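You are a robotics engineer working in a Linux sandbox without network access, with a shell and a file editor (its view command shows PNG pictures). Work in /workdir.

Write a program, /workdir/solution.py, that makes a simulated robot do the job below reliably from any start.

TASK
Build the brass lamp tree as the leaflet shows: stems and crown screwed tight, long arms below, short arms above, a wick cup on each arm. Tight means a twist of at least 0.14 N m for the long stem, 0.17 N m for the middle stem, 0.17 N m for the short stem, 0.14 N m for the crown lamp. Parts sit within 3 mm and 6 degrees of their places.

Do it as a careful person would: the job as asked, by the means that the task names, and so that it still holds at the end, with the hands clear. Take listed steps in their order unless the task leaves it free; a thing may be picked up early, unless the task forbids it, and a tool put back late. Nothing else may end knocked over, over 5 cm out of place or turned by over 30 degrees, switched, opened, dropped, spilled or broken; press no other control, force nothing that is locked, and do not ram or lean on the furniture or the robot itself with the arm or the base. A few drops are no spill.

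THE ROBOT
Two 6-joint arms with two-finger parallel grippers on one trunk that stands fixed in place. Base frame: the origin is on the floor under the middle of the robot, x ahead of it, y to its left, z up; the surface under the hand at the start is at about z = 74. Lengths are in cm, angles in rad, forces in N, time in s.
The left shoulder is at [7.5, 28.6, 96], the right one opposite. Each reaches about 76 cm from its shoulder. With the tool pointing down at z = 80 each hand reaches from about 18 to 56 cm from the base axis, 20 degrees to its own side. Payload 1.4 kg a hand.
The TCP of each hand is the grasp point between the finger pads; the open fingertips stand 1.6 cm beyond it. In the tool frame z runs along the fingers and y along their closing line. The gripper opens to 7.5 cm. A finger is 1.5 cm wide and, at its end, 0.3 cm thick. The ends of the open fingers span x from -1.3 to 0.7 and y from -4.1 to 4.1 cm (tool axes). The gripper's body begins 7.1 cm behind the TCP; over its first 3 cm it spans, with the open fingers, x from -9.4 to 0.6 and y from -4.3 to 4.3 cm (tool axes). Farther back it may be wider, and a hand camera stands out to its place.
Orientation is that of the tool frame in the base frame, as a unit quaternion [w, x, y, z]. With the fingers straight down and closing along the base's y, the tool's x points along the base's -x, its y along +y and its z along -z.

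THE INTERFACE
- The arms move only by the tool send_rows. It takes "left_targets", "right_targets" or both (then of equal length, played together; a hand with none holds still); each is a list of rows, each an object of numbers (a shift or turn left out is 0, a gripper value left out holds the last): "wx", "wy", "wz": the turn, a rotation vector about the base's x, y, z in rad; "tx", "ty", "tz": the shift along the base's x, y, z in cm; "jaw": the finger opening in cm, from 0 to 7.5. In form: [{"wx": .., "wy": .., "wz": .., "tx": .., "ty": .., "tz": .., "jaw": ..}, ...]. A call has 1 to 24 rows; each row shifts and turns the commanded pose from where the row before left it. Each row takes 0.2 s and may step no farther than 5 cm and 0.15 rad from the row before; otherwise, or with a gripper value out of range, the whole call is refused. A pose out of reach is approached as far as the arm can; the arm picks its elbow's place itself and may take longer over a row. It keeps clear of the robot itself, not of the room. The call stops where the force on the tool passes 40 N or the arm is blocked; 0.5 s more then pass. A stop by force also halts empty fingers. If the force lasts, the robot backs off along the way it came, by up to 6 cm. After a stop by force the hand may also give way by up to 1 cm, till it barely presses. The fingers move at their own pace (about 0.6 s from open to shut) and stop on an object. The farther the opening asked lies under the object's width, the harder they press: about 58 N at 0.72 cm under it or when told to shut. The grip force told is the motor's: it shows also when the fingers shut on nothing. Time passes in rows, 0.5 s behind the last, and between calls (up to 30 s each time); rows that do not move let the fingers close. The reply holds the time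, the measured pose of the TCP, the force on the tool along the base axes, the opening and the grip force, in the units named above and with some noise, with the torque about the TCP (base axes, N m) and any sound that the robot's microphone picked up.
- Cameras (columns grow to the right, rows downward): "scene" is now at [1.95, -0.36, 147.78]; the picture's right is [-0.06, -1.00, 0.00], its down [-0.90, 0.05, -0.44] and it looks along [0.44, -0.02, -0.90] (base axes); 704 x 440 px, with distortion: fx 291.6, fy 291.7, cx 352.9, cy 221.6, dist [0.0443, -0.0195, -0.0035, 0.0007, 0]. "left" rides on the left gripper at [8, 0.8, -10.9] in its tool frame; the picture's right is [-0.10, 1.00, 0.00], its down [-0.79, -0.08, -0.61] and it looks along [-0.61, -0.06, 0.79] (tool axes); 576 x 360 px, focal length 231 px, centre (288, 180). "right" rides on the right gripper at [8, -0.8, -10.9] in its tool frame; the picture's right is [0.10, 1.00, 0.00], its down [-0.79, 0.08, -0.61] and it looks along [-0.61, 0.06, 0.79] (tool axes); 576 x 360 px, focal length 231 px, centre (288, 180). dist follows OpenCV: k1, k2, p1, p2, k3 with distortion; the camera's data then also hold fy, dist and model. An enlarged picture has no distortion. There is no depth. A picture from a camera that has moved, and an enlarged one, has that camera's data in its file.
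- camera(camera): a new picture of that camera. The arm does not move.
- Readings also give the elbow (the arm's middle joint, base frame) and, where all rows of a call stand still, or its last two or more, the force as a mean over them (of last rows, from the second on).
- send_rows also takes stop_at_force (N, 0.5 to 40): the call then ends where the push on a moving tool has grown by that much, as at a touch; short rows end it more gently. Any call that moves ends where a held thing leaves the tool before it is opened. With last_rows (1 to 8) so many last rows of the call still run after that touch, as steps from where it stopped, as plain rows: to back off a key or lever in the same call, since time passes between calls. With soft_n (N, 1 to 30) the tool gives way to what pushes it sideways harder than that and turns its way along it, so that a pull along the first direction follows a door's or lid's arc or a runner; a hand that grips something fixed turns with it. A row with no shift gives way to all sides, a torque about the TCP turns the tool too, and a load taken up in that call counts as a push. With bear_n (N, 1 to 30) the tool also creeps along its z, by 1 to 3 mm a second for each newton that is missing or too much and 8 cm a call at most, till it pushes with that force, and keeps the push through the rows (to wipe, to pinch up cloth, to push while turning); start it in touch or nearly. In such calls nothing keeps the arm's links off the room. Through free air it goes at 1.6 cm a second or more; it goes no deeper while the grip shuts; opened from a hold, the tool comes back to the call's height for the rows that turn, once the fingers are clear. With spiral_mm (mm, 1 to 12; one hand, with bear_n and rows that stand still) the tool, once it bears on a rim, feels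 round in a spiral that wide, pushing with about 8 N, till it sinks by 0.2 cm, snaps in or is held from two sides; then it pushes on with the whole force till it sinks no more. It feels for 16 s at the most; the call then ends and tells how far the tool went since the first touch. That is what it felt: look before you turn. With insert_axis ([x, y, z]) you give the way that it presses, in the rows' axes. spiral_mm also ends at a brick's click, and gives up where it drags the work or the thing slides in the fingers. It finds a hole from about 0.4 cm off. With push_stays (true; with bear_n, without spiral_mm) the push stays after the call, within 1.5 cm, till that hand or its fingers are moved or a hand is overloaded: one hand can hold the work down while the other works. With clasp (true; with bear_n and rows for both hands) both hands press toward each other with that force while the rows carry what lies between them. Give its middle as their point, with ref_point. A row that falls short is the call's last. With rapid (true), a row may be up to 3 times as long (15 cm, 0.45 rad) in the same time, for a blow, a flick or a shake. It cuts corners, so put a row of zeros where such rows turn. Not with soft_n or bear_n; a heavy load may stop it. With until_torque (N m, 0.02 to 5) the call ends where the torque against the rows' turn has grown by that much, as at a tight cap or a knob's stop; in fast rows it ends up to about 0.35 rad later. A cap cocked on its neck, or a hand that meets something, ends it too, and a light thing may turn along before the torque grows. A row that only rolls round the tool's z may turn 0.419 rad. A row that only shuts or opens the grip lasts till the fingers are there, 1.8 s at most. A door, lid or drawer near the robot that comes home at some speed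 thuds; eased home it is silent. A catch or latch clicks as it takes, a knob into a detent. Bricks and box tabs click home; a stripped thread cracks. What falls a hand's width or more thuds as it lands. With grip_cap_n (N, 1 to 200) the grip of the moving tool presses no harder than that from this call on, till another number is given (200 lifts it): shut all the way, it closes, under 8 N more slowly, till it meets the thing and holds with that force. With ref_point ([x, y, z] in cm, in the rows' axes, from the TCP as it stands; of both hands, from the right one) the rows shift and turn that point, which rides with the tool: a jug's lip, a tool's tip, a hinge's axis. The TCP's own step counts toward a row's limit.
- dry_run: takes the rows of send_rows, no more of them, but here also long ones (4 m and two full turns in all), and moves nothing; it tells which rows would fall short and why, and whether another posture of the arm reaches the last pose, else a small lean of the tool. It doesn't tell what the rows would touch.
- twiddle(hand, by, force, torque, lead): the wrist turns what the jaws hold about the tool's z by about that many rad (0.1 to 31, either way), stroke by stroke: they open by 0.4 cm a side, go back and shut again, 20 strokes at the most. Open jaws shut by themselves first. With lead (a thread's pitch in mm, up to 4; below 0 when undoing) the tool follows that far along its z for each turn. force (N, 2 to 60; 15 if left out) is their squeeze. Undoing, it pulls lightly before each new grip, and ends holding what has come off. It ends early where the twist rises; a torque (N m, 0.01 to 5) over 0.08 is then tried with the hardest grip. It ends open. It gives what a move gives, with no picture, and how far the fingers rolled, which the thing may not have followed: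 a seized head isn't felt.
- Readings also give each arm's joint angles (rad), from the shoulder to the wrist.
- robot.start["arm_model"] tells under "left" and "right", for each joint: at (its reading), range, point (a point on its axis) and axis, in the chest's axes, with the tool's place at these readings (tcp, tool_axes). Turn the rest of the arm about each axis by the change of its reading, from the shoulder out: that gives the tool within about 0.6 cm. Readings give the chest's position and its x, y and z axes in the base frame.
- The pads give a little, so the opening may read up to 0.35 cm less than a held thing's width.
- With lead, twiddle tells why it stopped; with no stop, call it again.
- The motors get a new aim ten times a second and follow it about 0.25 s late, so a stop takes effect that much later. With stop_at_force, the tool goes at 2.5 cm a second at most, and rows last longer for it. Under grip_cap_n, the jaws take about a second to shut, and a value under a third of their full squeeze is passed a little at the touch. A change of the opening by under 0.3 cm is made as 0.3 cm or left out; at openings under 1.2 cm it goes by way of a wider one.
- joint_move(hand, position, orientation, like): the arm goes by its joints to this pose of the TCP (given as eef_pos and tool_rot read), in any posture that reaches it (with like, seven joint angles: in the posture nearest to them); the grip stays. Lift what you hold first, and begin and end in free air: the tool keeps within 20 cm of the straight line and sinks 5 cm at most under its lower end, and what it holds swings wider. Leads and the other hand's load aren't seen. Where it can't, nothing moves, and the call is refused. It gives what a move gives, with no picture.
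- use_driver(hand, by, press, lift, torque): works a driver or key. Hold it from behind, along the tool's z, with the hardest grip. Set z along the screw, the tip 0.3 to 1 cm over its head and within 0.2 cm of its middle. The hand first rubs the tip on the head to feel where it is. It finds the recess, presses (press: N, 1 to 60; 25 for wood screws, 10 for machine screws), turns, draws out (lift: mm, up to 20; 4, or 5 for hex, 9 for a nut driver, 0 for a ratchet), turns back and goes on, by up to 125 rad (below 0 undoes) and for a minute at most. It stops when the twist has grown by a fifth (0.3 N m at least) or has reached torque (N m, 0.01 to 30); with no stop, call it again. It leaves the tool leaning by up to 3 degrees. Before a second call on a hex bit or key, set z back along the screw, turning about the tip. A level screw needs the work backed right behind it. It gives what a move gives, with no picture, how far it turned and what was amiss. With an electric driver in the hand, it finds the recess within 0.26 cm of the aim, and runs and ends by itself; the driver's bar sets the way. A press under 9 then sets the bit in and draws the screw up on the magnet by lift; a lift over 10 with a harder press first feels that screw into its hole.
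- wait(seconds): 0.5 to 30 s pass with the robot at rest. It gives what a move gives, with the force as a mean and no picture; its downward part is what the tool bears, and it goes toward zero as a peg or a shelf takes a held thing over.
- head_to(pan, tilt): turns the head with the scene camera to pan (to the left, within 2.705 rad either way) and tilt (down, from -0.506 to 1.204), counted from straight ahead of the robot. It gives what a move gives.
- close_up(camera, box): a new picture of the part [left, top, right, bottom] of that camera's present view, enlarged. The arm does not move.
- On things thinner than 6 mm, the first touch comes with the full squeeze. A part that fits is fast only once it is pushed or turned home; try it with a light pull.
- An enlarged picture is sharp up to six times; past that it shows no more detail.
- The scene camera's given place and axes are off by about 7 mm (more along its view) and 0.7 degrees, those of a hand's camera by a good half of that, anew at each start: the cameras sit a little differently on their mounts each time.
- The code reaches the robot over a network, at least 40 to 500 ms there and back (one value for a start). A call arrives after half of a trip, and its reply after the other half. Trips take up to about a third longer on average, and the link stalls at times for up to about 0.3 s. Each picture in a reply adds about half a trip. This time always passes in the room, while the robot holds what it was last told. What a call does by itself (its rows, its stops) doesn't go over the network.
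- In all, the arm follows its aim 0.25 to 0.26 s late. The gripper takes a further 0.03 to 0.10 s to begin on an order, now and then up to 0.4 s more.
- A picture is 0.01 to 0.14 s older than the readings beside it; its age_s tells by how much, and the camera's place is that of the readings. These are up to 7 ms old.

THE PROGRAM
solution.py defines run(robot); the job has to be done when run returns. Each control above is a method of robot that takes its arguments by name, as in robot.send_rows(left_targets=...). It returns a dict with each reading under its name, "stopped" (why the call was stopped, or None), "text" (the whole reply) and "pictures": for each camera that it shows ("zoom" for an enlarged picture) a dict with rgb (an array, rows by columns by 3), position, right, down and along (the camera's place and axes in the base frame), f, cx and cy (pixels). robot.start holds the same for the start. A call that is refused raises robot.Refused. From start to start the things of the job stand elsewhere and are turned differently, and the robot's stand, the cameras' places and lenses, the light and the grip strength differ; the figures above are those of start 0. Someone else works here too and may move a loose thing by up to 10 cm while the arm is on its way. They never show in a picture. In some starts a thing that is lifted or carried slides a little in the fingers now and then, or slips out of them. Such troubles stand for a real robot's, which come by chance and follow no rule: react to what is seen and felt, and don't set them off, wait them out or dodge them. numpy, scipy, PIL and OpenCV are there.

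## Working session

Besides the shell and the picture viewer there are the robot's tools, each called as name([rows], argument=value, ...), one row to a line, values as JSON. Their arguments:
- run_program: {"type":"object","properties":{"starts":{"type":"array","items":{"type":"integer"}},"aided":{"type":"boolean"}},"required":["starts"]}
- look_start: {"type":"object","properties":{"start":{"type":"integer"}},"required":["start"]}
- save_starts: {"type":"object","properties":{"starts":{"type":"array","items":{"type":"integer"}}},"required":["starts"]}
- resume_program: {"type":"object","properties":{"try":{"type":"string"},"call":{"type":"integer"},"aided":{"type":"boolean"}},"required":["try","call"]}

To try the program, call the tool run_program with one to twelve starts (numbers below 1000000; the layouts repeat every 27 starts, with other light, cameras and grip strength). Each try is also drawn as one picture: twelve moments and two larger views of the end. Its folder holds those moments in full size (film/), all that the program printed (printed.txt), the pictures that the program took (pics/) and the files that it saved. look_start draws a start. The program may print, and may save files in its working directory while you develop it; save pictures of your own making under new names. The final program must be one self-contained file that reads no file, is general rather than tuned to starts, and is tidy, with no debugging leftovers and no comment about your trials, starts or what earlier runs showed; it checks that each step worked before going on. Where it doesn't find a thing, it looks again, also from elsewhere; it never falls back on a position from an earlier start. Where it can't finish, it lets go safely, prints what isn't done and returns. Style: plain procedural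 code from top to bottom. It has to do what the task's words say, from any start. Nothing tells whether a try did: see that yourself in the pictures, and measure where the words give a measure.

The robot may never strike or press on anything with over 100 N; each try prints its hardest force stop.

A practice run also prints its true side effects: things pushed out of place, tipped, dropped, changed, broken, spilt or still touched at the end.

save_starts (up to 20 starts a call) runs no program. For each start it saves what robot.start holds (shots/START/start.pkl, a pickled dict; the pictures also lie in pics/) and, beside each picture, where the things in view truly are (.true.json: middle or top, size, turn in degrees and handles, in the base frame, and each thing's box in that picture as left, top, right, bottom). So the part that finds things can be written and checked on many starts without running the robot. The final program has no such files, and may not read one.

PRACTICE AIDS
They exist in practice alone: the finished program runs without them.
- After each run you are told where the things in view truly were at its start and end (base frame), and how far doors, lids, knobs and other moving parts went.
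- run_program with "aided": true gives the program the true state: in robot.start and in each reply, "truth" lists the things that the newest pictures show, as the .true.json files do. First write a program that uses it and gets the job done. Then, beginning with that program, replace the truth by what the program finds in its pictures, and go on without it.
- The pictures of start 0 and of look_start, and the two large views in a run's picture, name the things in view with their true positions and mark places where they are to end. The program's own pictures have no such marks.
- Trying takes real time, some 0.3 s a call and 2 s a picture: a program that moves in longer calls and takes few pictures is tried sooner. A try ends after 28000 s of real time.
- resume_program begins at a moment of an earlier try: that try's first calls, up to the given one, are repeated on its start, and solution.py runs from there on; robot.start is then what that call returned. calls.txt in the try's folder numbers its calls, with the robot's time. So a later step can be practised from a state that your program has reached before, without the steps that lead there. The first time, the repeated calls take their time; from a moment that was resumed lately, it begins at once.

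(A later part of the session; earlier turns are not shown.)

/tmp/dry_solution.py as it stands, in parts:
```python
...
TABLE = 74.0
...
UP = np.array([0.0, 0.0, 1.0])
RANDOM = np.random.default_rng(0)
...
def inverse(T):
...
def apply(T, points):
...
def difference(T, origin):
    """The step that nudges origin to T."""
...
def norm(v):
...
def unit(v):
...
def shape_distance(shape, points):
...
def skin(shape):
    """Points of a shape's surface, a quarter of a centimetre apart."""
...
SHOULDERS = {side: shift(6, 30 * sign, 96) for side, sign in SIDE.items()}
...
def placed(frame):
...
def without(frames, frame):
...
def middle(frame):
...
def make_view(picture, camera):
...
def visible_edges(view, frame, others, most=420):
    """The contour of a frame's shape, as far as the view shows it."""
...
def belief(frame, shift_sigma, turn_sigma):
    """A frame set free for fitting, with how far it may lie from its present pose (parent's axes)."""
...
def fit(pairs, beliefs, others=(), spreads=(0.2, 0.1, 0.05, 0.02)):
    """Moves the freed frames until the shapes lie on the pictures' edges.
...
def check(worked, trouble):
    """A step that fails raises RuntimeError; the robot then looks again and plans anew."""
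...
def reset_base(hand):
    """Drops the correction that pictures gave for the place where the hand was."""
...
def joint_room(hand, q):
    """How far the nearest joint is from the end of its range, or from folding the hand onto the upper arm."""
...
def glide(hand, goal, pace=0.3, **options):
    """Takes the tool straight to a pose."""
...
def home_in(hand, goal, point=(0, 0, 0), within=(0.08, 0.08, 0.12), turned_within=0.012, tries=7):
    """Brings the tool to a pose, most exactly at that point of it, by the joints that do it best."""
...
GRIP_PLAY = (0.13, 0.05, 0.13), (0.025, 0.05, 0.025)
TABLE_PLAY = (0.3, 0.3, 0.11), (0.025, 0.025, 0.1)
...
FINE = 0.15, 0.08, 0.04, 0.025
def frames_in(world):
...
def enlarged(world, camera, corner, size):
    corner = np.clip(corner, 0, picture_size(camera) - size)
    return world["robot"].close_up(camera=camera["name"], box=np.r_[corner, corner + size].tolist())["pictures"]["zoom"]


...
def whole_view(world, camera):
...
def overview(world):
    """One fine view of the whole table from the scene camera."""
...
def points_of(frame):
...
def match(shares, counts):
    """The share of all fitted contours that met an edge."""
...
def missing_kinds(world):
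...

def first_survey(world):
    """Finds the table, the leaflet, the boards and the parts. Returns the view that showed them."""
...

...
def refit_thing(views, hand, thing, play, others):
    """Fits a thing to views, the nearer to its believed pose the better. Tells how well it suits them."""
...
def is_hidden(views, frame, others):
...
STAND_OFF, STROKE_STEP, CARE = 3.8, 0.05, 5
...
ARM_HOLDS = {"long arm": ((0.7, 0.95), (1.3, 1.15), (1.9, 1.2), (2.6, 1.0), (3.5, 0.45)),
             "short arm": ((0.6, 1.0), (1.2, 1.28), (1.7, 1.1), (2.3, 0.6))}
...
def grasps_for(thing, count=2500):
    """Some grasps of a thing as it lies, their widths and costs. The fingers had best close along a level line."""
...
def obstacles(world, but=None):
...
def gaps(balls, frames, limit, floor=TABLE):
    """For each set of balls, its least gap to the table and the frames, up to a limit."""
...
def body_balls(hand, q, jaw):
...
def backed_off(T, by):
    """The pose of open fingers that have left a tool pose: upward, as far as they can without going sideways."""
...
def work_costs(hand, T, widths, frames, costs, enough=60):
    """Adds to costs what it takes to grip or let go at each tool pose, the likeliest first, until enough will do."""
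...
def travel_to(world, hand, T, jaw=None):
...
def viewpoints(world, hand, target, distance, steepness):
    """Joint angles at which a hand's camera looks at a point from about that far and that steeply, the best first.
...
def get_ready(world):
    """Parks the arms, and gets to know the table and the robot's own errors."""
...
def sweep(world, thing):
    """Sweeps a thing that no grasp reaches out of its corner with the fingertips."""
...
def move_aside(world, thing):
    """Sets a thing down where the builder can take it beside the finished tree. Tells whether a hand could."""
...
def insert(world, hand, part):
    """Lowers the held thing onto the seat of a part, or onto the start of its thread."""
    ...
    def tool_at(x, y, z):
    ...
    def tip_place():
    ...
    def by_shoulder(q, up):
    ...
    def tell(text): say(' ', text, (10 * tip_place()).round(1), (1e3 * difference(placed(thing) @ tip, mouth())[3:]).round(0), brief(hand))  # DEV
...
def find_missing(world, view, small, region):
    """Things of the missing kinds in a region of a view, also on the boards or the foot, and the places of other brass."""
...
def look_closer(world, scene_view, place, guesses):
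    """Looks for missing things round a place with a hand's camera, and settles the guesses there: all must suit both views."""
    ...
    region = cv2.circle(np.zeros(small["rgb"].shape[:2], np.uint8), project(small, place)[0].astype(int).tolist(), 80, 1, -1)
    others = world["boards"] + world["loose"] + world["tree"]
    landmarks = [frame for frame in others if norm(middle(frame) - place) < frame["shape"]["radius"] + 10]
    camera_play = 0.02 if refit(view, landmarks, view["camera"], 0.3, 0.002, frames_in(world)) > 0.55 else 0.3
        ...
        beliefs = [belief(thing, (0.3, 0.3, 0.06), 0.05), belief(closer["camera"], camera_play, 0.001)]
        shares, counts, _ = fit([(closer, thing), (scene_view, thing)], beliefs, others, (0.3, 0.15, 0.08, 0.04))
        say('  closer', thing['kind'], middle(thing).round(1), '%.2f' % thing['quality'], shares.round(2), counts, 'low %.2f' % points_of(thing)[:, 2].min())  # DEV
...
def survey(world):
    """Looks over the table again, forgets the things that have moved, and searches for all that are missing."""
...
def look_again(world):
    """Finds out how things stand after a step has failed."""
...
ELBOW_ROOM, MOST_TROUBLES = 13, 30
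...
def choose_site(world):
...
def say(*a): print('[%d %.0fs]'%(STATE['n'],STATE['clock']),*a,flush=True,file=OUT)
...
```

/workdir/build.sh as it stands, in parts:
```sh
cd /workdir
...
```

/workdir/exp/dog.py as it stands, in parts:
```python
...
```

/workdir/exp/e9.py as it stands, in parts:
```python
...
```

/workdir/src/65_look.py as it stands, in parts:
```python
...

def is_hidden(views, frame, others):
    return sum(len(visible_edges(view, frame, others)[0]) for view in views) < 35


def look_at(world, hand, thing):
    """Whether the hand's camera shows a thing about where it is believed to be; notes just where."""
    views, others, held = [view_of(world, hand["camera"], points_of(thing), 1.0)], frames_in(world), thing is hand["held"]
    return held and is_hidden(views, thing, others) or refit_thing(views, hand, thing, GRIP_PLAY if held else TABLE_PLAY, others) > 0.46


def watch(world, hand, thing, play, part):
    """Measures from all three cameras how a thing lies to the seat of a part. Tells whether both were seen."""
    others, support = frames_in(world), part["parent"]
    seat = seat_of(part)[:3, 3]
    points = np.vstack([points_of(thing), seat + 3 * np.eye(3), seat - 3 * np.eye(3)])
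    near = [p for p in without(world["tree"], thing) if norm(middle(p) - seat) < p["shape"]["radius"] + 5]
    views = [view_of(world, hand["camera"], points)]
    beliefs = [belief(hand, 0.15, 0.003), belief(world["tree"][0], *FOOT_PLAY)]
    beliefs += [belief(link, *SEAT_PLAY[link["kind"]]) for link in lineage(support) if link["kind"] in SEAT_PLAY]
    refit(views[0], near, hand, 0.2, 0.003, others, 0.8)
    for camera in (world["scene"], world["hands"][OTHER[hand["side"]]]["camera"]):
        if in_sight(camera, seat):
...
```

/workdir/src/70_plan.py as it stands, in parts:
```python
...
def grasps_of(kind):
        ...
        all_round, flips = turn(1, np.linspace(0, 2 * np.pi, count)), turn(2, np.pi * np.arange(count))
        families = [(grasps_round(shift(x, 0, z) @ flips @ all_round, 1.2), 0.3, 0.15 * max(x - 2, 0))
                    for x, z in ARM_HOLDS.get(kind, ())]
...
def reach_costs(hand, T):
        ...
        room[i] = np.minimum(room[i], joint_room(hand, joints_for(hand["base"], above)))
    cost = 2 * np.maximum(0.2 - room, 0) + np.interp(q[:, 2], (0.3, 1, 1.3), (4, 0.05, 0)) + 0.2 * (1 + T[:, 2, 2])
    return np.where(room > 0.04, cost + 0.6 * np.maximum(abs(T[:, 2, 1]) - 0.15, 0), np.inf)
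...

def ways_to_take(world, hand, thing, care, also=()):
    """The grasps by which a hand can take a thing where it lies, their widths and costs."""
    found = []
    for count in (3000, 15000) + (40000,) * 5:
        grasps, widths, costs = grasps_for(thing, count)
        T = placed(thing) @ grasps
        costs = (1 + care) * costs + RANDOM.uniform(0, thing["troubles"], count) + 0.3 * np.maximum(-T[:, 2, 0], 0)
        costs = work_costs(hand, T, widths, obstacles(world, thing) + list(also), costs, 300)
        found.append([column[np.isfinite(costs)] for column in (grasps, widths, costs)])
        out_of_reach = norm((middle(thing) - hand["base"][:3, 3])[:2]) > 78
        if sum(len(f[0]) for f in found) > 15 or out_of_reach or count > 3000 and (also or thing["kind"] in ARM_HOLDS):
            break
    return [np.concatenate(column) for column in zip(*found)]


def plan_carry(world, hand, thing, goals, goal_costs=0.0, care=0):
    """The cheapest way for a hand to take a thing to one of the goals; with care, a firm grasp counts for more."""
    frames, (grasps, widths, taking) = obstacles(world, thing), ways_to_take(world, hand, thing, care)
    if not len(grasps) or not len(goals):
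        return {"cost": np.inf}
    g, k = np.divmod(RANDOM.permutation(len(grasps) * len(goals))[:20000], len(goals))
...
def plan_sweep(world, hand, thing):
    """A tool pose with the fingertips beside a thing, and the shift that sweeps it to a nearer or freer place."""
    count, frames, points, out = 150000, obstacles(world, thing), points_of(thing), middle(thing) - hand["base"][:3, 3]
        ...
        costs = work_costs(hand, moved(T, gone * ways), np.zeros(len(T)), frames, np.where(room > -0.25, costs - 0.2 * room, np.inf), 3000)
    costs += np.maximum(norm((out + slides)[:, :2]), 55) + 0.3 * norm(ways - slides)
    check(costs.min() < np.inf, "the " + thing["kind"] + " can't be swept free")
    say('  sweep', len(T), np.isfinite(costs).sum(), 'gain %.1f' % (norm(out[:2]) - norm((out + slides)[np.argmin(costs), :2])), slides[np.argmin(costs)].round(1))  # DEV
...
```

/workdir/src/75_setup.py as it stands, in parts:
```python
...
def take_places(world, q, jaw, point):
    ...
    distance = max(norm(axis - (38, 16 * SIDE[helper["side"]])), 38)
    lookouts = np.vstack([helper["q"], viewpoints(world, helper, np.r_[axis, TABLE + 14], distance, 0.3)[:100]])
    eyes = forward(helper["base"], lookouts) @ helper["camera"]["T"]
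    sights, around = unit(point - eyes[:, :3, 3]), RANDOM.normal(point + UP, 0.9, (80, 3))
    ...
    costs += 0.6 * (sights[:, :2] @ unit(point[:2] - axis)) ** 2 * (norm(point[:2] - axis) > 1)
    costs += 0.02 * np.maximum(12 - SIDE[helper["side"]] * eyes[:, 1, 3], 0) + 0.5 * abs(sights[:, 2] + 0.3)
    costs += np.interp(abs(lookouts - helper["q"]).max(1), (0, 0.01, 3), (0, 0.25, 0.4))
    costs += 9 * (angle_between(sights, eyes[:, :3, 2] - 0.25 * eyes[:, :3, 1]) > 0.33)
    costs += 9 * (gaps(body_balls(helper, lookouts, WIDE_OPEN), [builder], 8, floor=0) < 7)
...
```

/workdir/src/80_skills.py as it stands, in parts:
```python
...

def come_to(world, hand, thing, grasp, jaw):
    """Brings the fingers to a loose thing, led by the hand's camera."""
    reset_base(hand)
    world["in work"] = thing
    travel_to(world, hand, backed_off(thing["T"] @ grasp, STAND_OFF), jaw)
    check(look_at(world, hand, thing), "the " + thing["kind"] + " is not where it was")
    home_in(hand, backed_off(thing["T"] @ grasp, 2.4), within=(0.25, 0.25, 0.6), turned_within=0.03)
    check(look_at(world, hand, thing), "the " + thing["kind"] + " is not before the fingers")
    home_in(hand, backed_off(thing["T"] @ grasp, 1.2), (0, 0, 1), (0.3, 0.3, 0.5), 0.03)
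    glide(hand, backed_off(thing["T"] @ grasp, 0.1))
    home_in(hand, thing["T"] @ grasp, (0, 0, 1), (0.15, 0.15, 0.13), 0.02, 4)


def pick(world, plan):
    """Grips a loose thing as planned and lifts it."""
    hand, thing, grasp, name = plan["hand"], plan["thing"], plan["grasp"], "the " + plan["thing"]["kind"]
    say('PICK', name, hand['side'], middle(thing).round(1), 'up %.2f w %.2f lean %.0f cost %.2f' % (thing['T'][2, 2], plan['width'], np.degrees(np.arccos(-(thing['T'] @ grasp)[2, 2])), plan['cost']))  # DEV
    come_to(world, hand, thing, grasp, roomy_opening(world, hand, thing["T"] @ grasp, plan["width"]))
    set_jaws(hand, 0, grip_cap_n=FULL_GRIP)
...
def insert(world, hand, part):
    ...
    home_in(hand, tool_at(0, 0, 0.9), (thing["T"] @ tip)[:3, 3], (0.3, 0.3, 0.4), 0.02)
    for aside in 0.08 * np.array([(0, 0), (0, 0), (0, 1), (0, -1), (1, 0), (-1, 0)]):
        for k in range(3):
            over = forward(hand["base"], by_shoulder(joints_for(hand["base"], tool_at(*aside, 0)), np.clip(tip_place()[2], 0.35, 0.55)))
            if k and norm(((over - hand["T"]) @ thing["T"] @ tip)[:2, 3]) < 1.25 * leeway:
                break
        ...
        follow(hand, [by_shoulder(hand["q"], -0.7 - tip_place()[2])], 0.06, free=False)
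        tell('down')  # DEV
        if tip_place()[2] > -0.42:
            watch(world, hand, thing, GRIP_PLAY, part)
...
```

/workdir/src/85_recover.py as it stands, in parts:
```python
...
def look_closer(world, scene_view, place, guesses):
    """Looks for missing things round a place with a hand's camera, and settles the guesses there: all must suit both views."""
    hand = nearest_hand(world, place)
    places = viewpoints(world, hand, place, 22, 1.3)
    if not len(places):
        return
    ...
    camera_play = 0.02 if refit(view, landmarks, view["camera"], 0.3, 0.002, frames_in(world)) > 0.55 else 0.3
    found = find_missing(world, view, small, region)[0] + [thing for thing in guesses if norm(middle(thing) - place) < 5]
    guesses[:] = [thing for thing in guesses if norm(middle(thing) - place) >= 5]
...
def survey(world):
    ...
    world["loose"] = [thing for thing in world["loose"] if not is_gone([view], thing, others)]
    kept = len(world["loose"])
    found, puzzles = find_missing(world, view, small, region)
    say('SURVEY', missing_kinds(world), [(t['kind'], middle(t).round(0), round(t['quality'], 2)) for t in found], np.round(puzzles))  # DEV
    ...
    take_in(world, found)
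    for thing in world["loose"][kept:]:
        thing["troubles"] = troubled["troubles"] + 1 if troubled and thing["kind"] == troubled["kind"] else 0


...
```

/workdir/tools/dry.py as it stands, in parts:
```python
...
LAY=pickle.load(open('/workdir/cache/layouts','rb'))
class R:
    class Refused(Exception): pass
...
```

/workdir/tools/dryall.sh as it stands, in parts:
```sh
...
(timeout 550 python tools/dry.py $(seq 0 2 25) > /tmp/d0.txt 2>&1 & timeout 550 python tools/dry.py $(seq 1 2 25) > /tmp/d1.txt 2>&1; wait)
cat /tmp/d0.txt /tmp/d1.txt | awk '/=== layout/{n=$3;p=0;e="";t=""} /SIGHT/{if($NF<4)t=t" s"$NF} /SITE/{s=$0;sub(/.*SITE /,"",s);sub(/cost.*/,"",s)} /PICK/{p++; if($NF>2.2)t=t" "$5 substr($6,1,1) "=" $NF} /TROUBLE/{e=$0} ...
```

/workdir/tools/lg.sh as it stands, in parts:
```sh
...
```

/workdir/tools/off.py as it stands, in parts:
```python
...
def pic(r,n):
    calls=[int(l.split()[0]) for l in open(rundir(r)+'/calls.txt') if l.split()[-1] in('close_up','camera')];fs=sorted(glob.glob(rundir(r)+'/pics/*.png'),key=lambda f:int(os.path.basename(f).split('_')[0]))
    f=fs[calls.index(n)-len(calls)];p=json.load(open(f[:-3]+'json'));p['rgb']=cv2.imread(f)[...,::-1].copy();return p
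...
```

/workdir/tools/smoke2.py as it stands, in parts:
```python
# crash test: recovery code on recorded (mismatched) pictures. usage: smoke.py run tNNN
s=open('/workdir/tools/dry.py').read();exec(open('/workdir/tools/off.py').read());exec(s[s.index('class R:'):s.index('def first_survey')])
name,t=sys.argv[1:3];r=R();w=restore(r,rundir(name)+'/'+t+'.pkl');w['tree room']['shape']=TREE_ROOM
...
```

```bash
cd /workdir && sed -n '/^FINGER_BALLS/,/^LINK_BALLS/p' src/35_arms.py; cat > /tmp/a.py <<'E'
exec(open('/workdir/tools/off.py').read())
for run,k in (('032_start77','k772'),('032_start77','k801'),('032_start72',None)):
    if k is None:
        k='k'+[l.split()[0][1:] for l in open(rundir(run)+'/log.txt') if '  down' in l and 882<int(l.split()[0][1:])][0]
    w=load(run,k);h=w['builder'];B=body_balls(h,h['q'],h['jaw']);L=apply(inverse(h['T']),B[:,:3])
    for p in w['tree']:
        g=shape_distance(p['shape'],apply(inverse(placed(p)),B[:,:3]))-B[:,3];i=np.argmin(g)
        if g[i]<1.5: print(run,k,p['kind'],g[i].round(2),L[i].round(1),B[i,3])
    top=apply(inverse(h['T'])@placed(w['tree'][5]),skin(w['tree'][5]['shape']));print(' stem top in tool',top[np.argmin(top[:,2])].round(1),' thing',h['held']['T'][:3,3].round(1),h['held']['T'][:3,0].round(2))
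E
python /tmp/a.py; export HIDE='SAVED\|restate\|CREEP\|refit\|  thing\|watch\|home' W=100; bash tools/lg.sh 032_start77 810 863 | grep -v over;  bash tools/lg.sh 032_start72 882 975 | grep -v over
```

```text
FINGER_BALLS = finger_balls()
PALM_BALLS = np.array([(x, y, -8.3, 1.4) for x in np.linspace(-8.2, -0.7, 5) for y in np.linspace(-3.1, 3.1, 4)]
                      + [(-4.4, 0, z, 3.1) for z in (-10.5, -13)] + [(-4.4, 0, -16.6, 3.8)]
                      + [(x, 0, -11.8, 1.1) for x in np.arange(-0.5, 7, 1.4)] + [(7.7, y, -12.5, 2.05) for y in (-0.7, 0.7)])
OUTMOST = np.vstack([FINGER_BALLS[:4], PALM_BALLS[[0, 3, 16, 19, 22, -2, -1]]])
LINK_BALLS = {1: np.array([(0, 0, z, 4.8) for z in np.arange(2, 28, 4.0)]),
032_start77 k772 three-slot hub 0.03 [-0.1  1.  -3.7] 0.7838095238095238
032_start77 k772 short stem 1.03 [-0.7  1.  -8.3] 1.4
 stem top in tool [ 2.7  0.3 -8.9]  thing [ 2.1 -0.   1.5] [-0.99  0.01  0.14]
032_start77 k801 three-slot hub -0.01 [-0.1  1.  -3.7] 0.7838095238095238
032_start77 k801 short stem 1.12 [-0.7  1.  -8.3] 1.4
 stem top in tool [ 2.7  0.3 -8.8]  thing [ 2.1 -0.   1.5] [-0.99  0.01  0.14]
032_start72 k902 three-slot hub 0.63 [ 0.3 -0.6 -1.7] 0.4032258064516129
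 stem top in tool [ 4.1  0.1 -7.9]  thing [ 2.1 -0.1  2.4] [-1.    0.    0.01]
[818 1415s] down [ 0.8 -0.4 -1.5] [-7. 10. 4.] jaw 0.43 F [-4.4, -1.8, 3.6]
[821 1415s] seen [ 0.8 -1. -0.8] [-8. 10. 1.] jaw 0.43 F [-4.4, -1.8, 3.6]
[829 1428s] down [ 0.8 0.1 -1.4] [-8. 12. 3.] jaw 0.43 F [-2.8, -1.4, 4.4]
[832 1428s] seen [ 0.6 0.2 -1.2] [-7. 16. -1.] jaw 0.43 F [-2.8, -1.4, 4.4]
[859 1465s] down [ 1.4 -0.2 -0.8] [ 2. -12. 4.] jaw 0.43 F [-2.8, 0.8, 4.3]
[862 1465s] seen [ 1.5 -0.2 -0. ] [ 2. -11. 4.] jaw 0.43 F [-2.8, 0.8, 4.3]
[863 1469s] TROUBLE the long arm does not go in
[882 1486s] INSERT long arm lean 1
[884 1491s] lookout 4 92 1.78 hid 0.60 [ 55. 12. 103.]
[902 1515s] down [ 0.3 -0.7 -2.6] [ 3. 6. -0.] jaw 0.42 F [-5.5, 2.6, 2.0]
[905 1515s] seen [ 0.8 -0.4 -2.2] [ 5. -1. 4.] jaw 0.42 F [-5.5, 2.6, 2.0]
[916 1530s] down [ 2. -0.2 -1.2] [ 3. -4. -3.] jaw 0.42 F [-5.4, 1.8, 2.5]
[919 1530s] seen [ 1.2 0.3 -0.4] [ 8. -8. 1.] jaw 0.42 F [-5.4, 1.8, 2.5]
[939 1556s] down [ 1.8 1.1 -1.2] [-1. -6. -2.] jaw 0.42 F [-2.7, 0.8, 1.9]
[942 1556s] seen [ 1.8 1.1 -0.7] [ 2. -9. -1.] jaw 0.42 F [-2.7, 0.8, 1.9]
[967 1588s] down [ 1.4 -0.9 -3. ] [ 6. 7. -1.] jaw 0.42 F [-3.1, 0.4, 0.7]
[970 1588s] seen [ 1.9 -1.9 -2.7] [ 7. 3. -3.] jaw 0.42 F [-3.1, 0.4, 0.7]
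[971 1592s] pushed [ 2.5 -1.9 -18.9] [-3. -5. -3.] jaw 0.42 F [0.8, -3.0, 3.4]
[974 1592s] seen [ 1.7 -2.5 -18.6] [-5. 1. 2.] jaw 0.42 F [0.8, -3.0, 3.4]
```

```bash
cd /workdir && cat tools/ed.py; grep -h -B1 '\]   jaw' runs/03[02]*/log.txt | grep home | sed 's/.*-> \[//; s/\].*//' | python -c "
import sys,numpy as np
a=np.array([list(map(float,l.split())) for l in sys.stdin]);n=np.linalg.norm(a,axis=1);print(len(n),np.sort(n)[-12:].round(1))"; sed -n '/^def fit(/,/^def likely_shifts/p' src/40_fit.py; sed -n '/^def find_parts/,$p' src/50_find.py
```

```text
import glob
def sub(a,b,count=1):
    hits=[p for p in sorted(glob.glob('/workdir/src/*.py')) if a in open(p).read()]
    assert len(hits)==1 and (count!=1 or open(hits[0]).read().count(a)==1),(hits,a)
    s=open(hits[0]).read();open(hits[0],'w').write(s.replace(a,b))
def fn(name,text):
    "replace the top-level function of that name by text"
    import re
    hits=[p for p in sorted(glob.glob('/workdir/src/*.py')) if '\ndef %s('%name in open(p).read()];assert len(hits)==1,(name,hits)
    s=open(hits[0]).read();i=s.index('\ndef %s('%name)+1;m=re.search(r'\n\n\n(?=\S|$)',s[i:]);j=i+m.end()
    open(hits[0],'w').write(s[:i]+(text.strip('\n')+'\n\n\n' if text else '')+s[j:])
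669 [ 3.7  3.8  4.2  4.4  4.5  4.5  4.8  5.   6.   6.5  8.2 21.5]
def fit(pairs, beliefs, others=(), spreads=(0.2, 0.1, 0.05, 0.02)):
    """Moves the freed frames until the shapes lie on the pictures' edges.

    pairs are (view, frame); spreads are the search widths in cm, pass by pass. Returns for each pair the
    share of its visible contour that met an edge and the number of its points, and the poses' covariance.
    """
    index = {id(frame): 6 * k for k, (frame, _, _) in enumerate(beliefs)}
    size = 6 * len(beliefs)
    for spread in spreads:
        terms = []
        for k, (view, frame) in enumerate(pairs):
            edges = visible_edges(view, frame, others)
            if len(edges[0]) >= 6:
                _, pixels, normals, gain = edge_geometry(view, frame, edges)
                width = max(0.8, spread * np.median(norm(gain)))
                is_rim = against_background(view, frame, edges, pixels, normals, others)
                terms.append((k, edges, pixels, width, *edge_candidates(view, pixels, normals, is_rim, width)))
        shares, counts = np.zeros(len(pairs)), np.zeros(len(pairs))
        for narrowing in (1.0, 0.8, 0.6):
            hessian, gradient = np.zeros((size, size)), np.zeros(size)
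            for frame, expected, information in beliefs:
                part = slice(index[id(frame)], index[id(frame)] + 6)
                hessian[part, part] += information
                gradient[part] += information @ difference(expected, frame["T"])
            for k, edges, first_pixels, width, offsets, strengths in terms:
                view, frame = pairs[k]
                points, pixels, normals, gain = edge_geometry(view, frame, edges)
                errors = offsets - np.sum((pixels - first_pixels) * normals, 1)[:, None]
                odds = strengths ** 2 * np.exp(-0.5 * (errors / max(width * narrowing, 0.7)) ** 2)
                total = odds.sum(1)
                trust = total / (total + 0.03)
                shares[k], counts[k] = trust.mean(), len(trust)
                error = (odds * errors).sum(1) / (total + 1e-9)
                scale = np.median(norm(gain))
                weight = trust / max(width * 0.7, 1.0, 0.035 * scale) ** 2 / max(1, len(trust) / 120)
                blocks, columns = [], []
                moving, watching = lineage(frame), lineage(view["camera"])
                for sign, chain, shared in ((1, moving, watching), (-1, watching, moving)):
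                    for link in chain:
                        if id(link) in index and not any(link is s for s in shared):
                            axes = np.eye(3) if link.get("parent") is None else placed(link["parent"])[:3, :3]
                            lever = np.cross(points - placed(link)[:3, 3], gain)
                            blocks += [sign * gain @ axes, sign * lever @ axes]
                            columns += range(index[id(link)], index[id(link)] + 6)
                if blocks:
                    J = np.hstack(blocks)
                    rim = weight * (norm(edges[2]) > 0)  # a silhouette may look a little too wide all round
                    weighted = J.T * weight - np.outer(J.T @ rim, rim) / (rim.sum() + (0.02 * scale) ** -2)
                    hessian[np.ix_(columns, columns)] += weighted @ J
                    gradient[columns] += weighted @ error
            step = np.linalg.solve(hessian, gradient)
            for frame, _, _ in beliefs:
                frame["T"] = nudged(frame["T"], step[index[id(frame)]:][:6])
    return shares, counts, np.linalg.inv(hessian)


def likely_shifts(view, frames, others, reach, count=2):
def find_parts(view, small, region, kinds, boards, known):
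    """Things of those kinds in a region of the small view, apart from the known frames, and the places of other brass."""
    evidence = brass_evidence(small, region, boards)
    found, puzzles, covers, given_up = [], [], list(known), np.zeros_like(region)
    for _ in range(45):
        if covers:
            taken = np.zeros_like(region)
            for frame in covers:
                paint(taken, small, frame, 1)
            evidence[cv2.dilate(taken, None, iterations=2) > 0] = 0
        patches = blobs(((evidence > 0) & (region > 0) & (given_up == 0)).astype(np.uint8), 45)
        if not patches:
            break
        thing = identify(view, small, evidence, patches[0], kinds, boards, boards + known + found)
        covers = [thing] if thing else []
        found += covers
        if not thing:
            given_up[patches[0][:, 1], patches[0][:, 0]] = 1
            puzzles.append(on_level(small, patches[0].mean(0), TABLE + 1.2))
    return found, puzzles


def find_table(small, cloth, paper):
    """The table's outline in the room, the ends of the leaflet's lower edge, and the free top's mask."""
    green = 1 - opened(1 - opened(cloth, 7), 25)
    outline = cv2.convexHull(blobs(green, 1)[0].astype(np.int32))
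    region = cv2.erode(cv2.fillPoly(np.zeros_like(cloth), [outline], 1), None, iterations=3)
    leaflet = None
    for pixels in blobs(opened(paper, 3) & region, 1500)[:1]:
        sheet = cv2.convexHull(pixels.astype(np.int32))
        cv2.fillPoly(region, [sheet], 0)
        corners = on_level(small, cv2.approxPolyDP(sheet, 4, True)[:, 0], TABLE)
        sides = np.stack([corners, np.roll(corners, -1, 0)], 1)
        leaflet = min(sides, key=lambda s: s[:, 0].mean() - 2 * min(abs(s[0, 1] - s[1, 1]), 20))
    return on_level(small, outline[:, 0], TABLE)[:, :2].astype(np.float32), leaflet, region
```

```bash
cd /workdir && cat > /tmp/e.py <<'E'
exec(open('/workdir/tools/ed.py').read())
sub('''def is_hidden(views, frame, others):
    return sum(len(visible_edges(view, frame, others)[0]) for view in views) < 35
''','''def is_hidden(views, frame, others, least=35):
    return sum(len(visible_edges(view, frame, others)[0]) for view in views) < least
''')
fn('look_at','''
def look_at(world, hand, thing):
    """Notes just where the hand's camera shows a thing. Tells whether it is about where it was believed to be, or hidden."""
    views, others, held = [view_of(world, hand["camera"], points_of(thing), 1.0)], frames_in(world), thing is hand["held"]
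    return (is_hidden(views, thing, others, 35 if held else 70)
            or refit_thing(views, hand, thing, GRIP_PLAY if held else TABLE_PLAY, others) > 0.46)


def find_hand(world, hand):
    """Measures where a hand is among the boards and things that its camera shows."""
    view, frames, given = whole_view(world, hand["camera"]), world["boards"] + world["loose"], hand["T"]
    pairs = [(view, frame) for frame in frames if norm(middle(frame) - given[:3, 3]) < frame["shape"]["radius"] + 10]
    shares, counts, _ = fit(pairs, [belief(hand, 0.3, 0.004)], frames_in(world), (0.4, 0.25, *FINE))
    say('  find hand %.2f' % match(shares, counts), counts, (10 * difference(hand['T'], given)).round(1)); snap(view, frames, frames_in(world), 'hand')  # DEV
    hand["T"] = hand["T"] if match(shares, counts) > 0.45 else given
    hand["base"] = hand["T"] @ inverse(forward(np.eye(4), hand["q"]))
''')
sub('''def ways_to_take(''','''def is_screened(world, hand, T, thing):
    """For each tool pose, whether a board stands between the hand's camera and a thing."""
    sights = np.linspace(apply(T, hand["camera"]["T"][None, :3, 3])[:, 0], middle(thing) + 0.3 * UP, 16, axis=1)
    return gaps(np.insert(sights, 3, 0, 2), world["boards"], 1, floor=0) < 0.1


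def ways_to_take(''')
fn('ways_to_take','''
def ways_to_take(world, hand, thing, care, also=()):
    """The grasps by which a hand can take a thing where it lies, their widths and costs.

    A miss could push a far thing out of reach, so it takes all care; the worst grasps are left for when others have failed.
    """
    distance, found = norm((middle(thing) - hand["base"][:3, 3])[:2]), []
    if distance > (59 if thing["kind"] == "foot" else 79):
        return [], [], []
    for count in (3000, 15000) + (40000,) * 5:
        grasps, widths, costs = grasps_for(thing, count)
        T = placed(thing) @ grasps
        costs = (1 + (CARE if distance > 58 else care)) * costs + RANDOM.uniform(0, thing["troubles"], count)
        costs += 0.3 * np.maximum(-T[:, 2, 0], 0) + 0.8 * is_screened(world, hand, backed_off(T, 2.4), thing)
        costs = work_costs(hand, T, widths, obstacles(world, thing) + list(also), costs, 300)
        found.append([column[costs < 5.5 + thing["troubles"]] for column in (grasps, widths, costs)])
        if sum(len(f[0]) for f in found) > 15 or count > 3000 and (also or thing["kind"] in ARM_HOLDS):
            break
    return [np.concatenate(column) for column in zip(*found)]
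''')
sub('np.interp(q[:, 2], (0.3, 1, 1.3), (4, 0.05, 0))','np.interp(q[:, 2], (0.3, 0.62, 1, 1.3), (10, 2.2, 0.05, 0))')
sub('0.15 * max(x - 2, 0)','0.15 * max(x - 2.5, 0)')
sub('''    costs += np.maximum(norm((out + slides)[:, :2]), 55) + 0.3 * norm(ways - slides)
''','''    ends = (out + slides) * [1, 1, 0]
    costs += np.maximum(norm(ends), 55) + 0.3 * norm(ways - slides)
    for rack in (board for board in world["boards"] if board["kind"] == "rack"):
        centre = (middle(rack) - hand["base"][:3, 3]) * [1, 1, 0]
        costs += 0.6 * np.maximum(18 - norm(np.cross(unit(ends), centre)), 0) * (norm(centre) < norm(out[:2]) < norm(centre) + 12)
''')
sub('''the shift that sweeps it to a nearer or freer place.''','''the shift that sweeps it nearer or out from behind the rack.''')
fn('come_to','''
def come_to(world, hand, thing, grasp, jaw):
    """Brings the fingers to a loose thing, led by the hand's camera."""
    reset_base(hand)
    world["in work"], name = thing, "the " + thing["kind"]
    travel_to(world, hand, backed_off(thing["T"] @ grasp, STAND_OFF), jaw)
    if is_screened(world, hand, backed_off(thing["T"] @ grasp[None], 2.4), thing)[0]:
        find_hand(world, hand)
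    check(look_at(world, hand, thing), name + " is not where it was")
    check(joint_room(hand, joints_for(hand["base"], thing["T"] @ grasp)) > 0, name + " is out of reach")
    home_in(hand, backed_off(thing["T"] @ grasp, 2.4), within=(0.25, 0.25, 0.6), turned_within=0.03)
    check(look_at(world, hand, thing), name + " is not before the fingers")
    home_in(hand, backed_off(thing["T"] @ grasp, 1.2), (0, 0, 1), (0.3, 0.3, 0.5), 0.03)
    check(norm((backed_off(thing["T"] @ grasp, 1.2) - hand["T"])[:3, 3]) < 1, "the hand does not get to " + name)
    glide(hand, backed_off(thing["T"] @ grasp, 0.1))
    home_in(hand, thing["T"] @ grasp, (0, 0, 1), (0.15, 0.15, 0.13), 0.02, 4)
''')
sub('''    for aside in 0.08 * np.array([(0, 0), (0, 0), (0, 1), (0, -1), (1, 0), (-1, 0)]):
        for k in range(3):
            over = forward(hand["base"], by_shoulder(joints_for(hand["base"], tool_at(*aside, 0)), np.clip(tip_place()[2], 0.35, 0.55)))
''','''    drift = np.zeros(2)
    for aside in 0.08 * np.array([(0, 0), (0, 0), (0, 1), (0, -1), (1, 0), (-1, 0)]):
        for k in range(3):
            landing = joints_for(hand["base"], tool_at(*(aside - drift), 0))
            over = forward(hand["base"], by_shoulder(landing, np.clip(tip_place()[2], 0.35, 0.55)))
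''')
sub('''        tell('down')  # DEV
''','''        drift += np.clip(0.7 * (tip_place()[:2] - aside), -0.07, 0.07)
        tell('down')  # DEV
''')
sub('''    lookouts = np.vstack([helper["q"], viewpoints(world, helper, np.r_[axis, TABLE + 14], distance, 0.3)[:100]])
''','''    lookouts = np.vstack([helper["q"], *(viewpoints(world, helper, np.r_[axis, TABLE + 14], distance + more, 0.3)[:70] for more in (0, 10))])
''')
sub(''' + 0.5 * abs(sights[:, 2] + 0.3)
''',''' + 0.5 * abs(sights[:, 2] + 0.3)
    costs += 0.015 * norm(point - eyes[:, :3, 3])
''')
sub('''    places = viewpoints(world, hand, place, 22, 1.3)
''','''    places = viewpoints(world, hand, place, 22, np.interp(norm((place - hand["base"][:3, 3])[:2]), (45, 70), (1.3, 0.8)))
''')
sub('''    found = find_missing(world, view, small, region)[0] + [thing''','''    guesses += [thing for thing in world["loose"] if norm(middle(thing) - place) < 5]
    world["loose"] = [thing for thing in world["loose"] if norm(middle(thing) - place) >= 5]
    found = find_missing(world, view, small, region)[0] + [thing''')
sub('''and settles the guesses there: all must suit both views."""''','''and judges all things there anew by both views."""''')
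sub('''    kept = len(world["loose"])
''','''    kept = [middle(thing) for thing in world["loose"]]
''')
sub('''    for thing in world["loose"][kept:]:
        thing["troubles"] = troubled["troubles"] + 1 if troubled and thing["kind"] == troubled["kind"] else 0
''','''    for thing in world["loose"]:
        if troubled and thing["kind"] == troubled["kind"] and all(norm(middle(thing) - place) > 1 for place in kept):
            thing["troubles"] = troubled["troubles"] + 1
''')
sub("""plan['cost']))  # DEV
    come_to""","""plan['cost']), 'elbow %.2f' % joints_for(hand['base'], thing['T'] @ grasp)[2])  # DEV
    come_to""")
E
python /tmp/e.py && sed -i 's/if(\$NF>2.2)t=t" "\$5 substr(\$6,1,1) "=" \$NF}/if($(NF-2)>2.8||$NF<0.8)t=t" "$5 substr($6,1,1) "=" $(NF-2) "\/" $NF} \/SWEEP\/{t=t" SWEEP"$4}/' tools/dryall.sh && bash build.sh exp/e9.py && grep -A14 '^def joints_for' src/35_arms.py; cat tools/dry_more.py | cut -c1-250; bash tools/dryall.sh | cut -c1-200
```

```text
def joints_for(base, T):
    """Joint angles for a tool pose; out of reach, the elbow's angle falls below its range."""
    T = inverse(base) @ T
    wrist = T[..., :3, 3] - T[..., :3, :3] @ WRIST_TO_TCP
    azimuth = np.arctan2(wrist[..., 1], wrist[..., 0])
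    R = turn(2, -azimuth) @ T
    pitch = np.arctan2(R[..., 0, 2], R[..., 2, 2]) % (2 * np.pi)
    out, up = norm(wrist[..., :2]) - 2 - WRIST * np.sin(pitch), wrist[..., 2] - WRIST * np.cos(pitch)
    cosine = (out ** 2 + up ** 2 - UPPER_ARM ** 2 - FOREARM ** 2) / (2 * UPPER_ARM * FOREARM)
    bend = np.arccos(np.clip(cosine, -1, 1)) - np.maximum(cosine - 1, 0)
    shoulder = np.arctan2(out, up) - np.arctan2(FOREARM * np.sin(bend), UPPER_ARM + FOREARM * np.cos(bend))
    return np.stack([azimuth, shoulder, bend + FOREARM_BEND, pitch - shoulder - bend - FOREARM_BEND,
                     np.arcsin(np.clip(R[..., 1, 2], -1, 1)), np.arctan2(R[..., 1, 0], R[..., 1, 1])], -1)


def true_of(*a): return ''
_sr=R.send_rows
def send_rows(s,**k):
    out=_sr(s,**k)
    for h in SIDE: out[h+'_wrist_torque']=[0,0,.1+.3*(STATE.get('strokes',0)>22)]
    if k.get('rapid'): STATE['strokes']=STATE.get('strokes',0)+1
    return out
R.send_rows=send_rows
_sd=screw_down
def screw_down(w,p):
    STATE['strokes']=0;r.width=5.6 if p['kind']=='crown' else 2.16;STATE['h']=.5;_sd(w,p);STATE['h']=0;w['tree'][0]['T']=w['tree'][0]['T']@turn(2,-RANDOM.uniform(0,1))
for k in WEIGHTS: WEIGHTS[k]=0
FRICTION_BY_LEVER*=0;USUAL_BIAS*=0
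def watch(w,h,t,play,part):
    if t is part: part['T']=part['seat']@shift(0,0,STATE.get('h',0))
    return True
def view_of(w,c,*a): return {"camera":c}
refit=turn_to_slots=turn_to_arms=fit=snap=lambda *a,**k:1
find_foot=lambda *a:0
is_gone=lambda *a:False
survey=lambda w:0
def look_again(w): raise KeyError('dry')
_sighting=sighting
def sighting(w,h):
    eye=placed(h['camera']);n=sum(np.all(abs(pixels_in(h['camera'],middle(f))-[288,180])<[286,178]) and norm(middle(f)-eye[:3,3])<50 for f in w['boards']+w['loose']);_say('SIGHT',n)
    return _sighting(w,h) if n>=3 else None
def look_again(w):
    if STATE.get('again',0)>3 or not w['in work'] or w['in work']['troubles']==0: STATE['again']=0;raise KeyError('dry')
    STATE['again']=STATE.get('again',0)+1
0 right [ 34.5 -50.6] D 35.2 crowd 1.5  picks 29 1602s] 26  longa=3.70/1.36 shorta=4.64/1.06 shorta=2.84/2.59 SWEEPshort shorta=6.20/0.81 [441 1073s] TROUBLE the short arm does not come to hand
1 right [ 34.2 -10. ] D 34.6 crowd 3.0  picks 14 882s] 13  longa=3.73/1.15 [368 882s] TROUBLE no long arm is to be seen
2 right [ 34.  -11.2] D 33.7 crowd 1.3  picks 29 1514s] 45  longa=4.86/1.16 shorta=4.82/0.99 np1 
3 right [ 32. -50.] D 32.8 crowd 1.5  picks 33 1701s] 36  longa=1.86/0.70 shorta=2.92/2.24 shorta=4.63/1.44 shorta=4.51/1.78 shorta=4.55/1.78 shorta=2.91/1.23 
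4 right [ 35.  -37.4] D 30.0 crowd 2.1  picks 24 1409s] 62  longa=3.57/1.06 np1 longa=3.61/1.08 
5 right [32.  -9.6] D 33.1 crowd 1.3  picks 26 1392s] 53  longa=4.48/1.23 longa=2.81/2.58 shorta=3.78/1.05 
6 right [ 38.5 -41.6] D 34.5 crowd 2.3  picks 27 1527s] 81  shorta=3.57/2.33 
7 right [ 39.3 -24.4] D 33.7 crowd 3.7  picks 22 1119s] 71  longs=4.50/1.39 longa=2.66/0.65 np1 longa=3.70/1.12 shorta=4.80/1.16 shorta=4.91/1.47 shorta=2.96/2.04 SWEEPshort TypeError: cannot unpack n
8 right [ 34.1 -11.5] D 33.6 crowd 3.3  picks 31 1565s] 102  s3 longa=3.24/0.93 longa=3.83/1.13 longa=5.53/1.16 np1 shorta=4.57/1.31 shorta=2.82/2.54 np1 
9 right [ 31.8 -45.5] D 30.1 crowd 1.4  picks 29 1531s] 91  
10 right [31.8 -8.4] D 33.6 crowd 1.3  picks 28 1458s] 119  longa=4.54/1.69 longa=4.55/1.04 longa=3.20/2.85 np1 
11 right [ 32.9 -44.5] D 30.5 crowd 1.3  picks 27 1503s] 112  longa=2.84/1.22 shorta=4.80/1.29 
12 right [ 39.6 -37.5] D 34.4 crowd 2.1  picks 33 1746s] 149  SWEEPmiddle middles=8.49/0.59 np1 longa=5.14/1.75 longa=2.91/2.03 longa=3.63/0.92 longa=3.64/1.19 SWEEPlong longa=7.94/0.77 np1 np1 [463 1
13 right [ 34.  -50.6] D 34.7 crowd 1.5  picks 31 1704s] 139  longa=5.34/1.17 shorta=3.41/1.76 np1 np1 SWEEPcup cupr=6.93/0.53 [666 1582s] TROUBLE the cup does not come to hand
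14 right [ 31.8 -51.5] D 33.6 crowd 1.5  picks 27 1570s] 174  np1 np1 SWEEPcup [594 1425s] TROUBLE the cup does not come to hand
15 right [ 35.9 -18.9] D 31.9 crowd 2.6  picks 32 1655s] 161  s3 longa=4.59/1.41 shorta=4.78/1.80 shorta=2.88/1.83 
16 right [ 33.7 -43.6] D 30.8 crowd 1.3  picks 29 1514s] 193  longa=3.67/1.09 shorta=4.63/1.82 np1 np1 
17 left [33.4 45. ] D 31.2 crowd 1.3  picks 29 1579s] 180  longa=3.95/1.04 np1 
18 right [ 38.3 -43.3] D 34.9 crowd 2.6  picks 20 1106s] 209  middles=2.86/1.03 np1 SWEEPshort [470 1106s] TROUBLE the short arm does not come to hand
19 right [ 40.3 -29.4] D 34.3 crowd 2.9  picks 4 133s] 183  shorta=3.37/1.56 TypeError: cannot unpack non-iterable int object
20 right [ 31. -53.] D 33.9 crowd 2.6  picks 28 1526s] 228  s3 shorta=4.70/1.59 shorta=3.37/1.98 
21 right [ 34.2 -10.2] D 34.4 crowd 2.7  picks 29 1571s] 206  np1 longa=4.88/1.07 shorta=5.72/0.86 np1 
22 right [ 33.8 -13.8] D 32.2 crowd 2.4  picks 27 1500s] 245  np1 
23 right [ 35.9 -18.6] D 32.0 crowd 2.6  picks 14 881s] 217  [368 881s] TROUBLE no long arm is to be seen
24 right [31.1 -6.8] D 34.2 crowd 1.3  picks 27 1489s] 265  longs=3.34/1.17 shorta=3.13/2.24 np1 np1 
25 right [ 31.5 -44.9] D 29.5 crowd 2.3  picks 32 1634s] 237  longa=3.16/1.67 shorta=5.14/2.07 
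```

```bash
cd /workdir && cat > /tmp/e.py <<'E'
exec(open('/workdir/tools/ed.py').read())
sub('''so it takes all care; the worst grasps are left for when others have failed.''','''so it takes all care. A cup is rather swept nearer than gripped badly.''')
sub('''        return [], [], []
''','''        return [], [], []
    worst = 5.5 + thing["troubles"] if thing["kind"] == "cup" else np.inf
''')
sub('column[costs < 5.5 + thing["troubles"]]','column[costs < worst]')
E
python /tmp/e.py; echo 'find_hand=lambda *a:0' >> tools/dry_more.py
cat > exp/far.py <<'E'
LIMIT=1300; MOST_TROUBLES=10
def build_tree(world):
    if "site" in world: look_again(world)
    else:
        get_ready(world)
        if missing_kinds(world): survey(world)
        choose_site(world)
    for _ in range(8):
        save(world,'w%d'%STATE['n'])
        D=lambda t:min(norm(middle(t)[:2]-b[:2,3]) for b in SHOULDERS.values())
        far=sorted((t for t in world['loose'] if D(t)>56 and t['kind']!='foot'),key=D)
        if not far: break
        t=far[-1] if far[-1]['kind']=='cup' else far[0]
        if not move_aside(world,t):
            t['troubles']+=1;sweep(world,t);raise RuntimeError('swept')
    say('MISSING',missing_kinds(world))
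    for p in world['parts']: p['done']=True
trial=_run
E
bash build.sh exp/far.py; cp solution.py /tmp/dry_solution.py; timeout 300 python tools/dry.py 18 14 2>&1 | grep -v SIGHT | cut -c1-150
cat > /tmp/a.py <<'E'
s=open('/workdir/tools/dry.py').read();exec(open('/workdir/tools/off.py').read());exec(s[s.index('class R:'):s.index('def first_survey')])
name='032_start77';r=R();w=restore(r,rundir(name)+'/t922.pkl')
w['loose']=without(w['loose'],w['in work'])
todo=[int(l.split()[0]) for l in open(rundir(name)+'/calls.txt') if l.split()[-1]=='close_up' and 949<int(l.split()[0])<=966];print(todo)
r.close_up=lambda **k:dict(pictures=dict(zoom=pic(name,todo.pop(0))))
v=overview(w);print(todo);travel=lambda *a:0;snap=lambda *a:0
reset_base(w['hands']['right']);hand_at(w,name,'right',966,7.5)
look_closer(w,v,np.array([36.5,-44.5,75.]),[]);print(missing_kinds(w))
# hand by rack
for name,k in (('032_start72',1165),('032_start72',1225),('032_start68',1005),('032_start68',1167),('032_start68',884),('032_start66',745)):
    w=restore(r,rundir(name)+'/k%d.pkl'%k);whole_view=lambda w,c:make_view(pic(name,k+1),c);find_hand(w,w['hands']['right'])
E
python /tmp/a.py 2>&1 | cut -c1-170
```

```text
=== layout 18
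[28 54s] SITE right [ 38.2 -39.1] D 33.4 crowd 3.2 cost 10.3
[28 54s] PICK the four-slot hub left [59.8 46.2 74.9] up 1.00 w 5.40 lean 25 cost 1.36 elbow 0.99
[35 67s] SET DOWN [39.  -9.5 74. ] up 1.00
[42 81s] PICK the long arm right [58.8 -8.3 76.1] up 1.00 w 0.50 lean 44 cost 1.55 elbow 1.03
[53 105s] SET DOWN [ 45.7 -23.5  75.8] up 0.99
[59 118s] PICK the short arm right [ 70.4 -34.   75.2] up 0.96 w 0.50 lean 52 cost 1.91 elbow 0.97
[66 130s] SET DOWN [ 46.9 -12.9  75.7] up 0.97
[72 143s] PICK the short arm right [71.2 -4.2 75.2] up 0.97 w 0.59 lean 52 cost 8.52 elbow 0.65
[79 155s] SET DOWN [ 51.2 -23.9  75.7] up 0.97
[85 166s] MISSING []
The lamp tree is built.
[91 176s] cpu 3 mem 144
=== layout 14
[28 53s] SITE right [ 32.2 -10.9] D 32.4 crowd 1.4 cost 8.4
[28 53s] SWEEP cup [ 75.8 -32.8  75.5] [-0.8 -8.   0. ] lean 57
Trouble: swept
[37 75s] TROUBLE swept
[37 75s] PICK the cup right [ 75.1 -40.7  75.5] up 1.00 w 3.90 lean 61 cost 2.74 elbow 0.86
[44 88s] SET DOWN [ 36.9 -52.2  74. ] up 1.00
[50 101s] PICK the short arm right [ 63.3 -23.1  75.2] up 0.96 w 1.50 lean 38 cost 1.90 elbow 1.18
[57 114s] SET DOWN [ 42.6 -41.4  75.7] up 0.97
[63 126s] PICK the long stem left [65.2 31.7 75.3] up -0.13 w 2.78 lean 37 cost 8.27 elbow 1.22
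[71 142s] SET DOWN [41.8 33.5 75.7] up -0.10
[77 154s] PICK the long arm right [62.  -8.6 75.5] up 0.99 w 0.50 lean 49 cost 1.68 elbow 1.06
[84 166s] SET DOWN [ 40.5 -28.9  75.8] up 0.99
[90 179s] PICK the long arm right [62.1 -0.6 75.4] up 1.00 w 0.50 lean 55 cost 1.68 elbow 1.03
[97 191s] SET DOWN [ 38.7 -47.   75.8] up 0.99
[103 205s] MISSING []
The lamp tree is built.
[111 219s] cpu 8 mem 232
[952, 953, 954, 955, 956, 957, 958, 959, 960, 961, 962, 963, 966]
[966]
[922 0s]   refit cam right 0.67 [-0.2 -1.6  2.1] [-1. -1.  0.]
[922 0s]   closer cup [ 40.8 -43.2  75.5] 0.92 [0. 0.] [0. 0.] low 74.00
[922 0s]   closer long arm [ 38.3 -47.2  75.4] 0.90 [0.83 0.8 ] [198. 177.] low 73.98
[922 0s]   closer short arm [ 39.2 -48.3  75.3] 0.77 [0.4  0.74] [264. 202.] low 73.97
[922 0s]   closer cup [ 40.8 -43.2  75.5] 0.91 [0.88 0.83] [274. 310.] low 74.04
['short arm']
[1165 0s]   find hand 0.91 [108.  15.] [-0.2  1.3 -0.4  0.  -0.   0. ]
[1225 0s]   find hand 0.92 [118.  14.] [-0.4  2.6 -0.8  0.  -0.   0. ]
[1005 0s]   find hand 0.92 [71.  0.] [-0.6  0.5  0.6  0.  -0.  -0. ]
[1167 0s]   find hand 0.90 [119.  24.] [-1.1 -2.9  0.   0.  -0.  -0. ]
[884 0s]   find hand 0.83 [116. 175.] [-0.5 -3.1  0.1  0.  -0.1 -0. ]
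[745 0s]   find hand 0.85 [75. 51.] [-1.4 -0.7  0.   0.  -0.1  0.1]
```

```bash
cd /workdir && cat > /tmp/e.py <<'E'
exec(open('/workdir/tools/ed.py').read())
sub('''    others = world["boards"] + world["loose"] + world["tree"]
    landmarks = [frame for frame in others if norm''','''    others = world["boards"] + world["tree"]
    landmarks = [frame for frame in others + world["loose"] if norm''')
sub('''beliefs, others, (0.3, 0.15, 0.08, 0.04))''','''beliefs, others + world["loose"], (0.3, 0.15, 0.08, 0.04))''')
E
python /tmp/e.py; sed -i 's/LIMIT=1300/LIMIT=1200/' exp/far.py; bash build.sh exp/far.py; python /tmp/a.py 2>&1 | grep closer
```

```text
[922 0s]   closer cup [ 40.8 -43.2  75.5] 0.92 [0.88 0.82] [277. 312.] low 74.02
[922 0s]   closer long arm [ 38.3 -47.2  75.4] 0.90 [0.85 0.82] [283. 230.] low 73.97
[922 0s]   closer short arm [ 39.2 -48.3  75.3] 0.77 [0.4  0.74] [264. 202.] low 73.97
[922 0s]   closer cup [ 40.8 -43.2  75.5] 0.91 [0.88 0.83] [274. 310.] low 74.04
```

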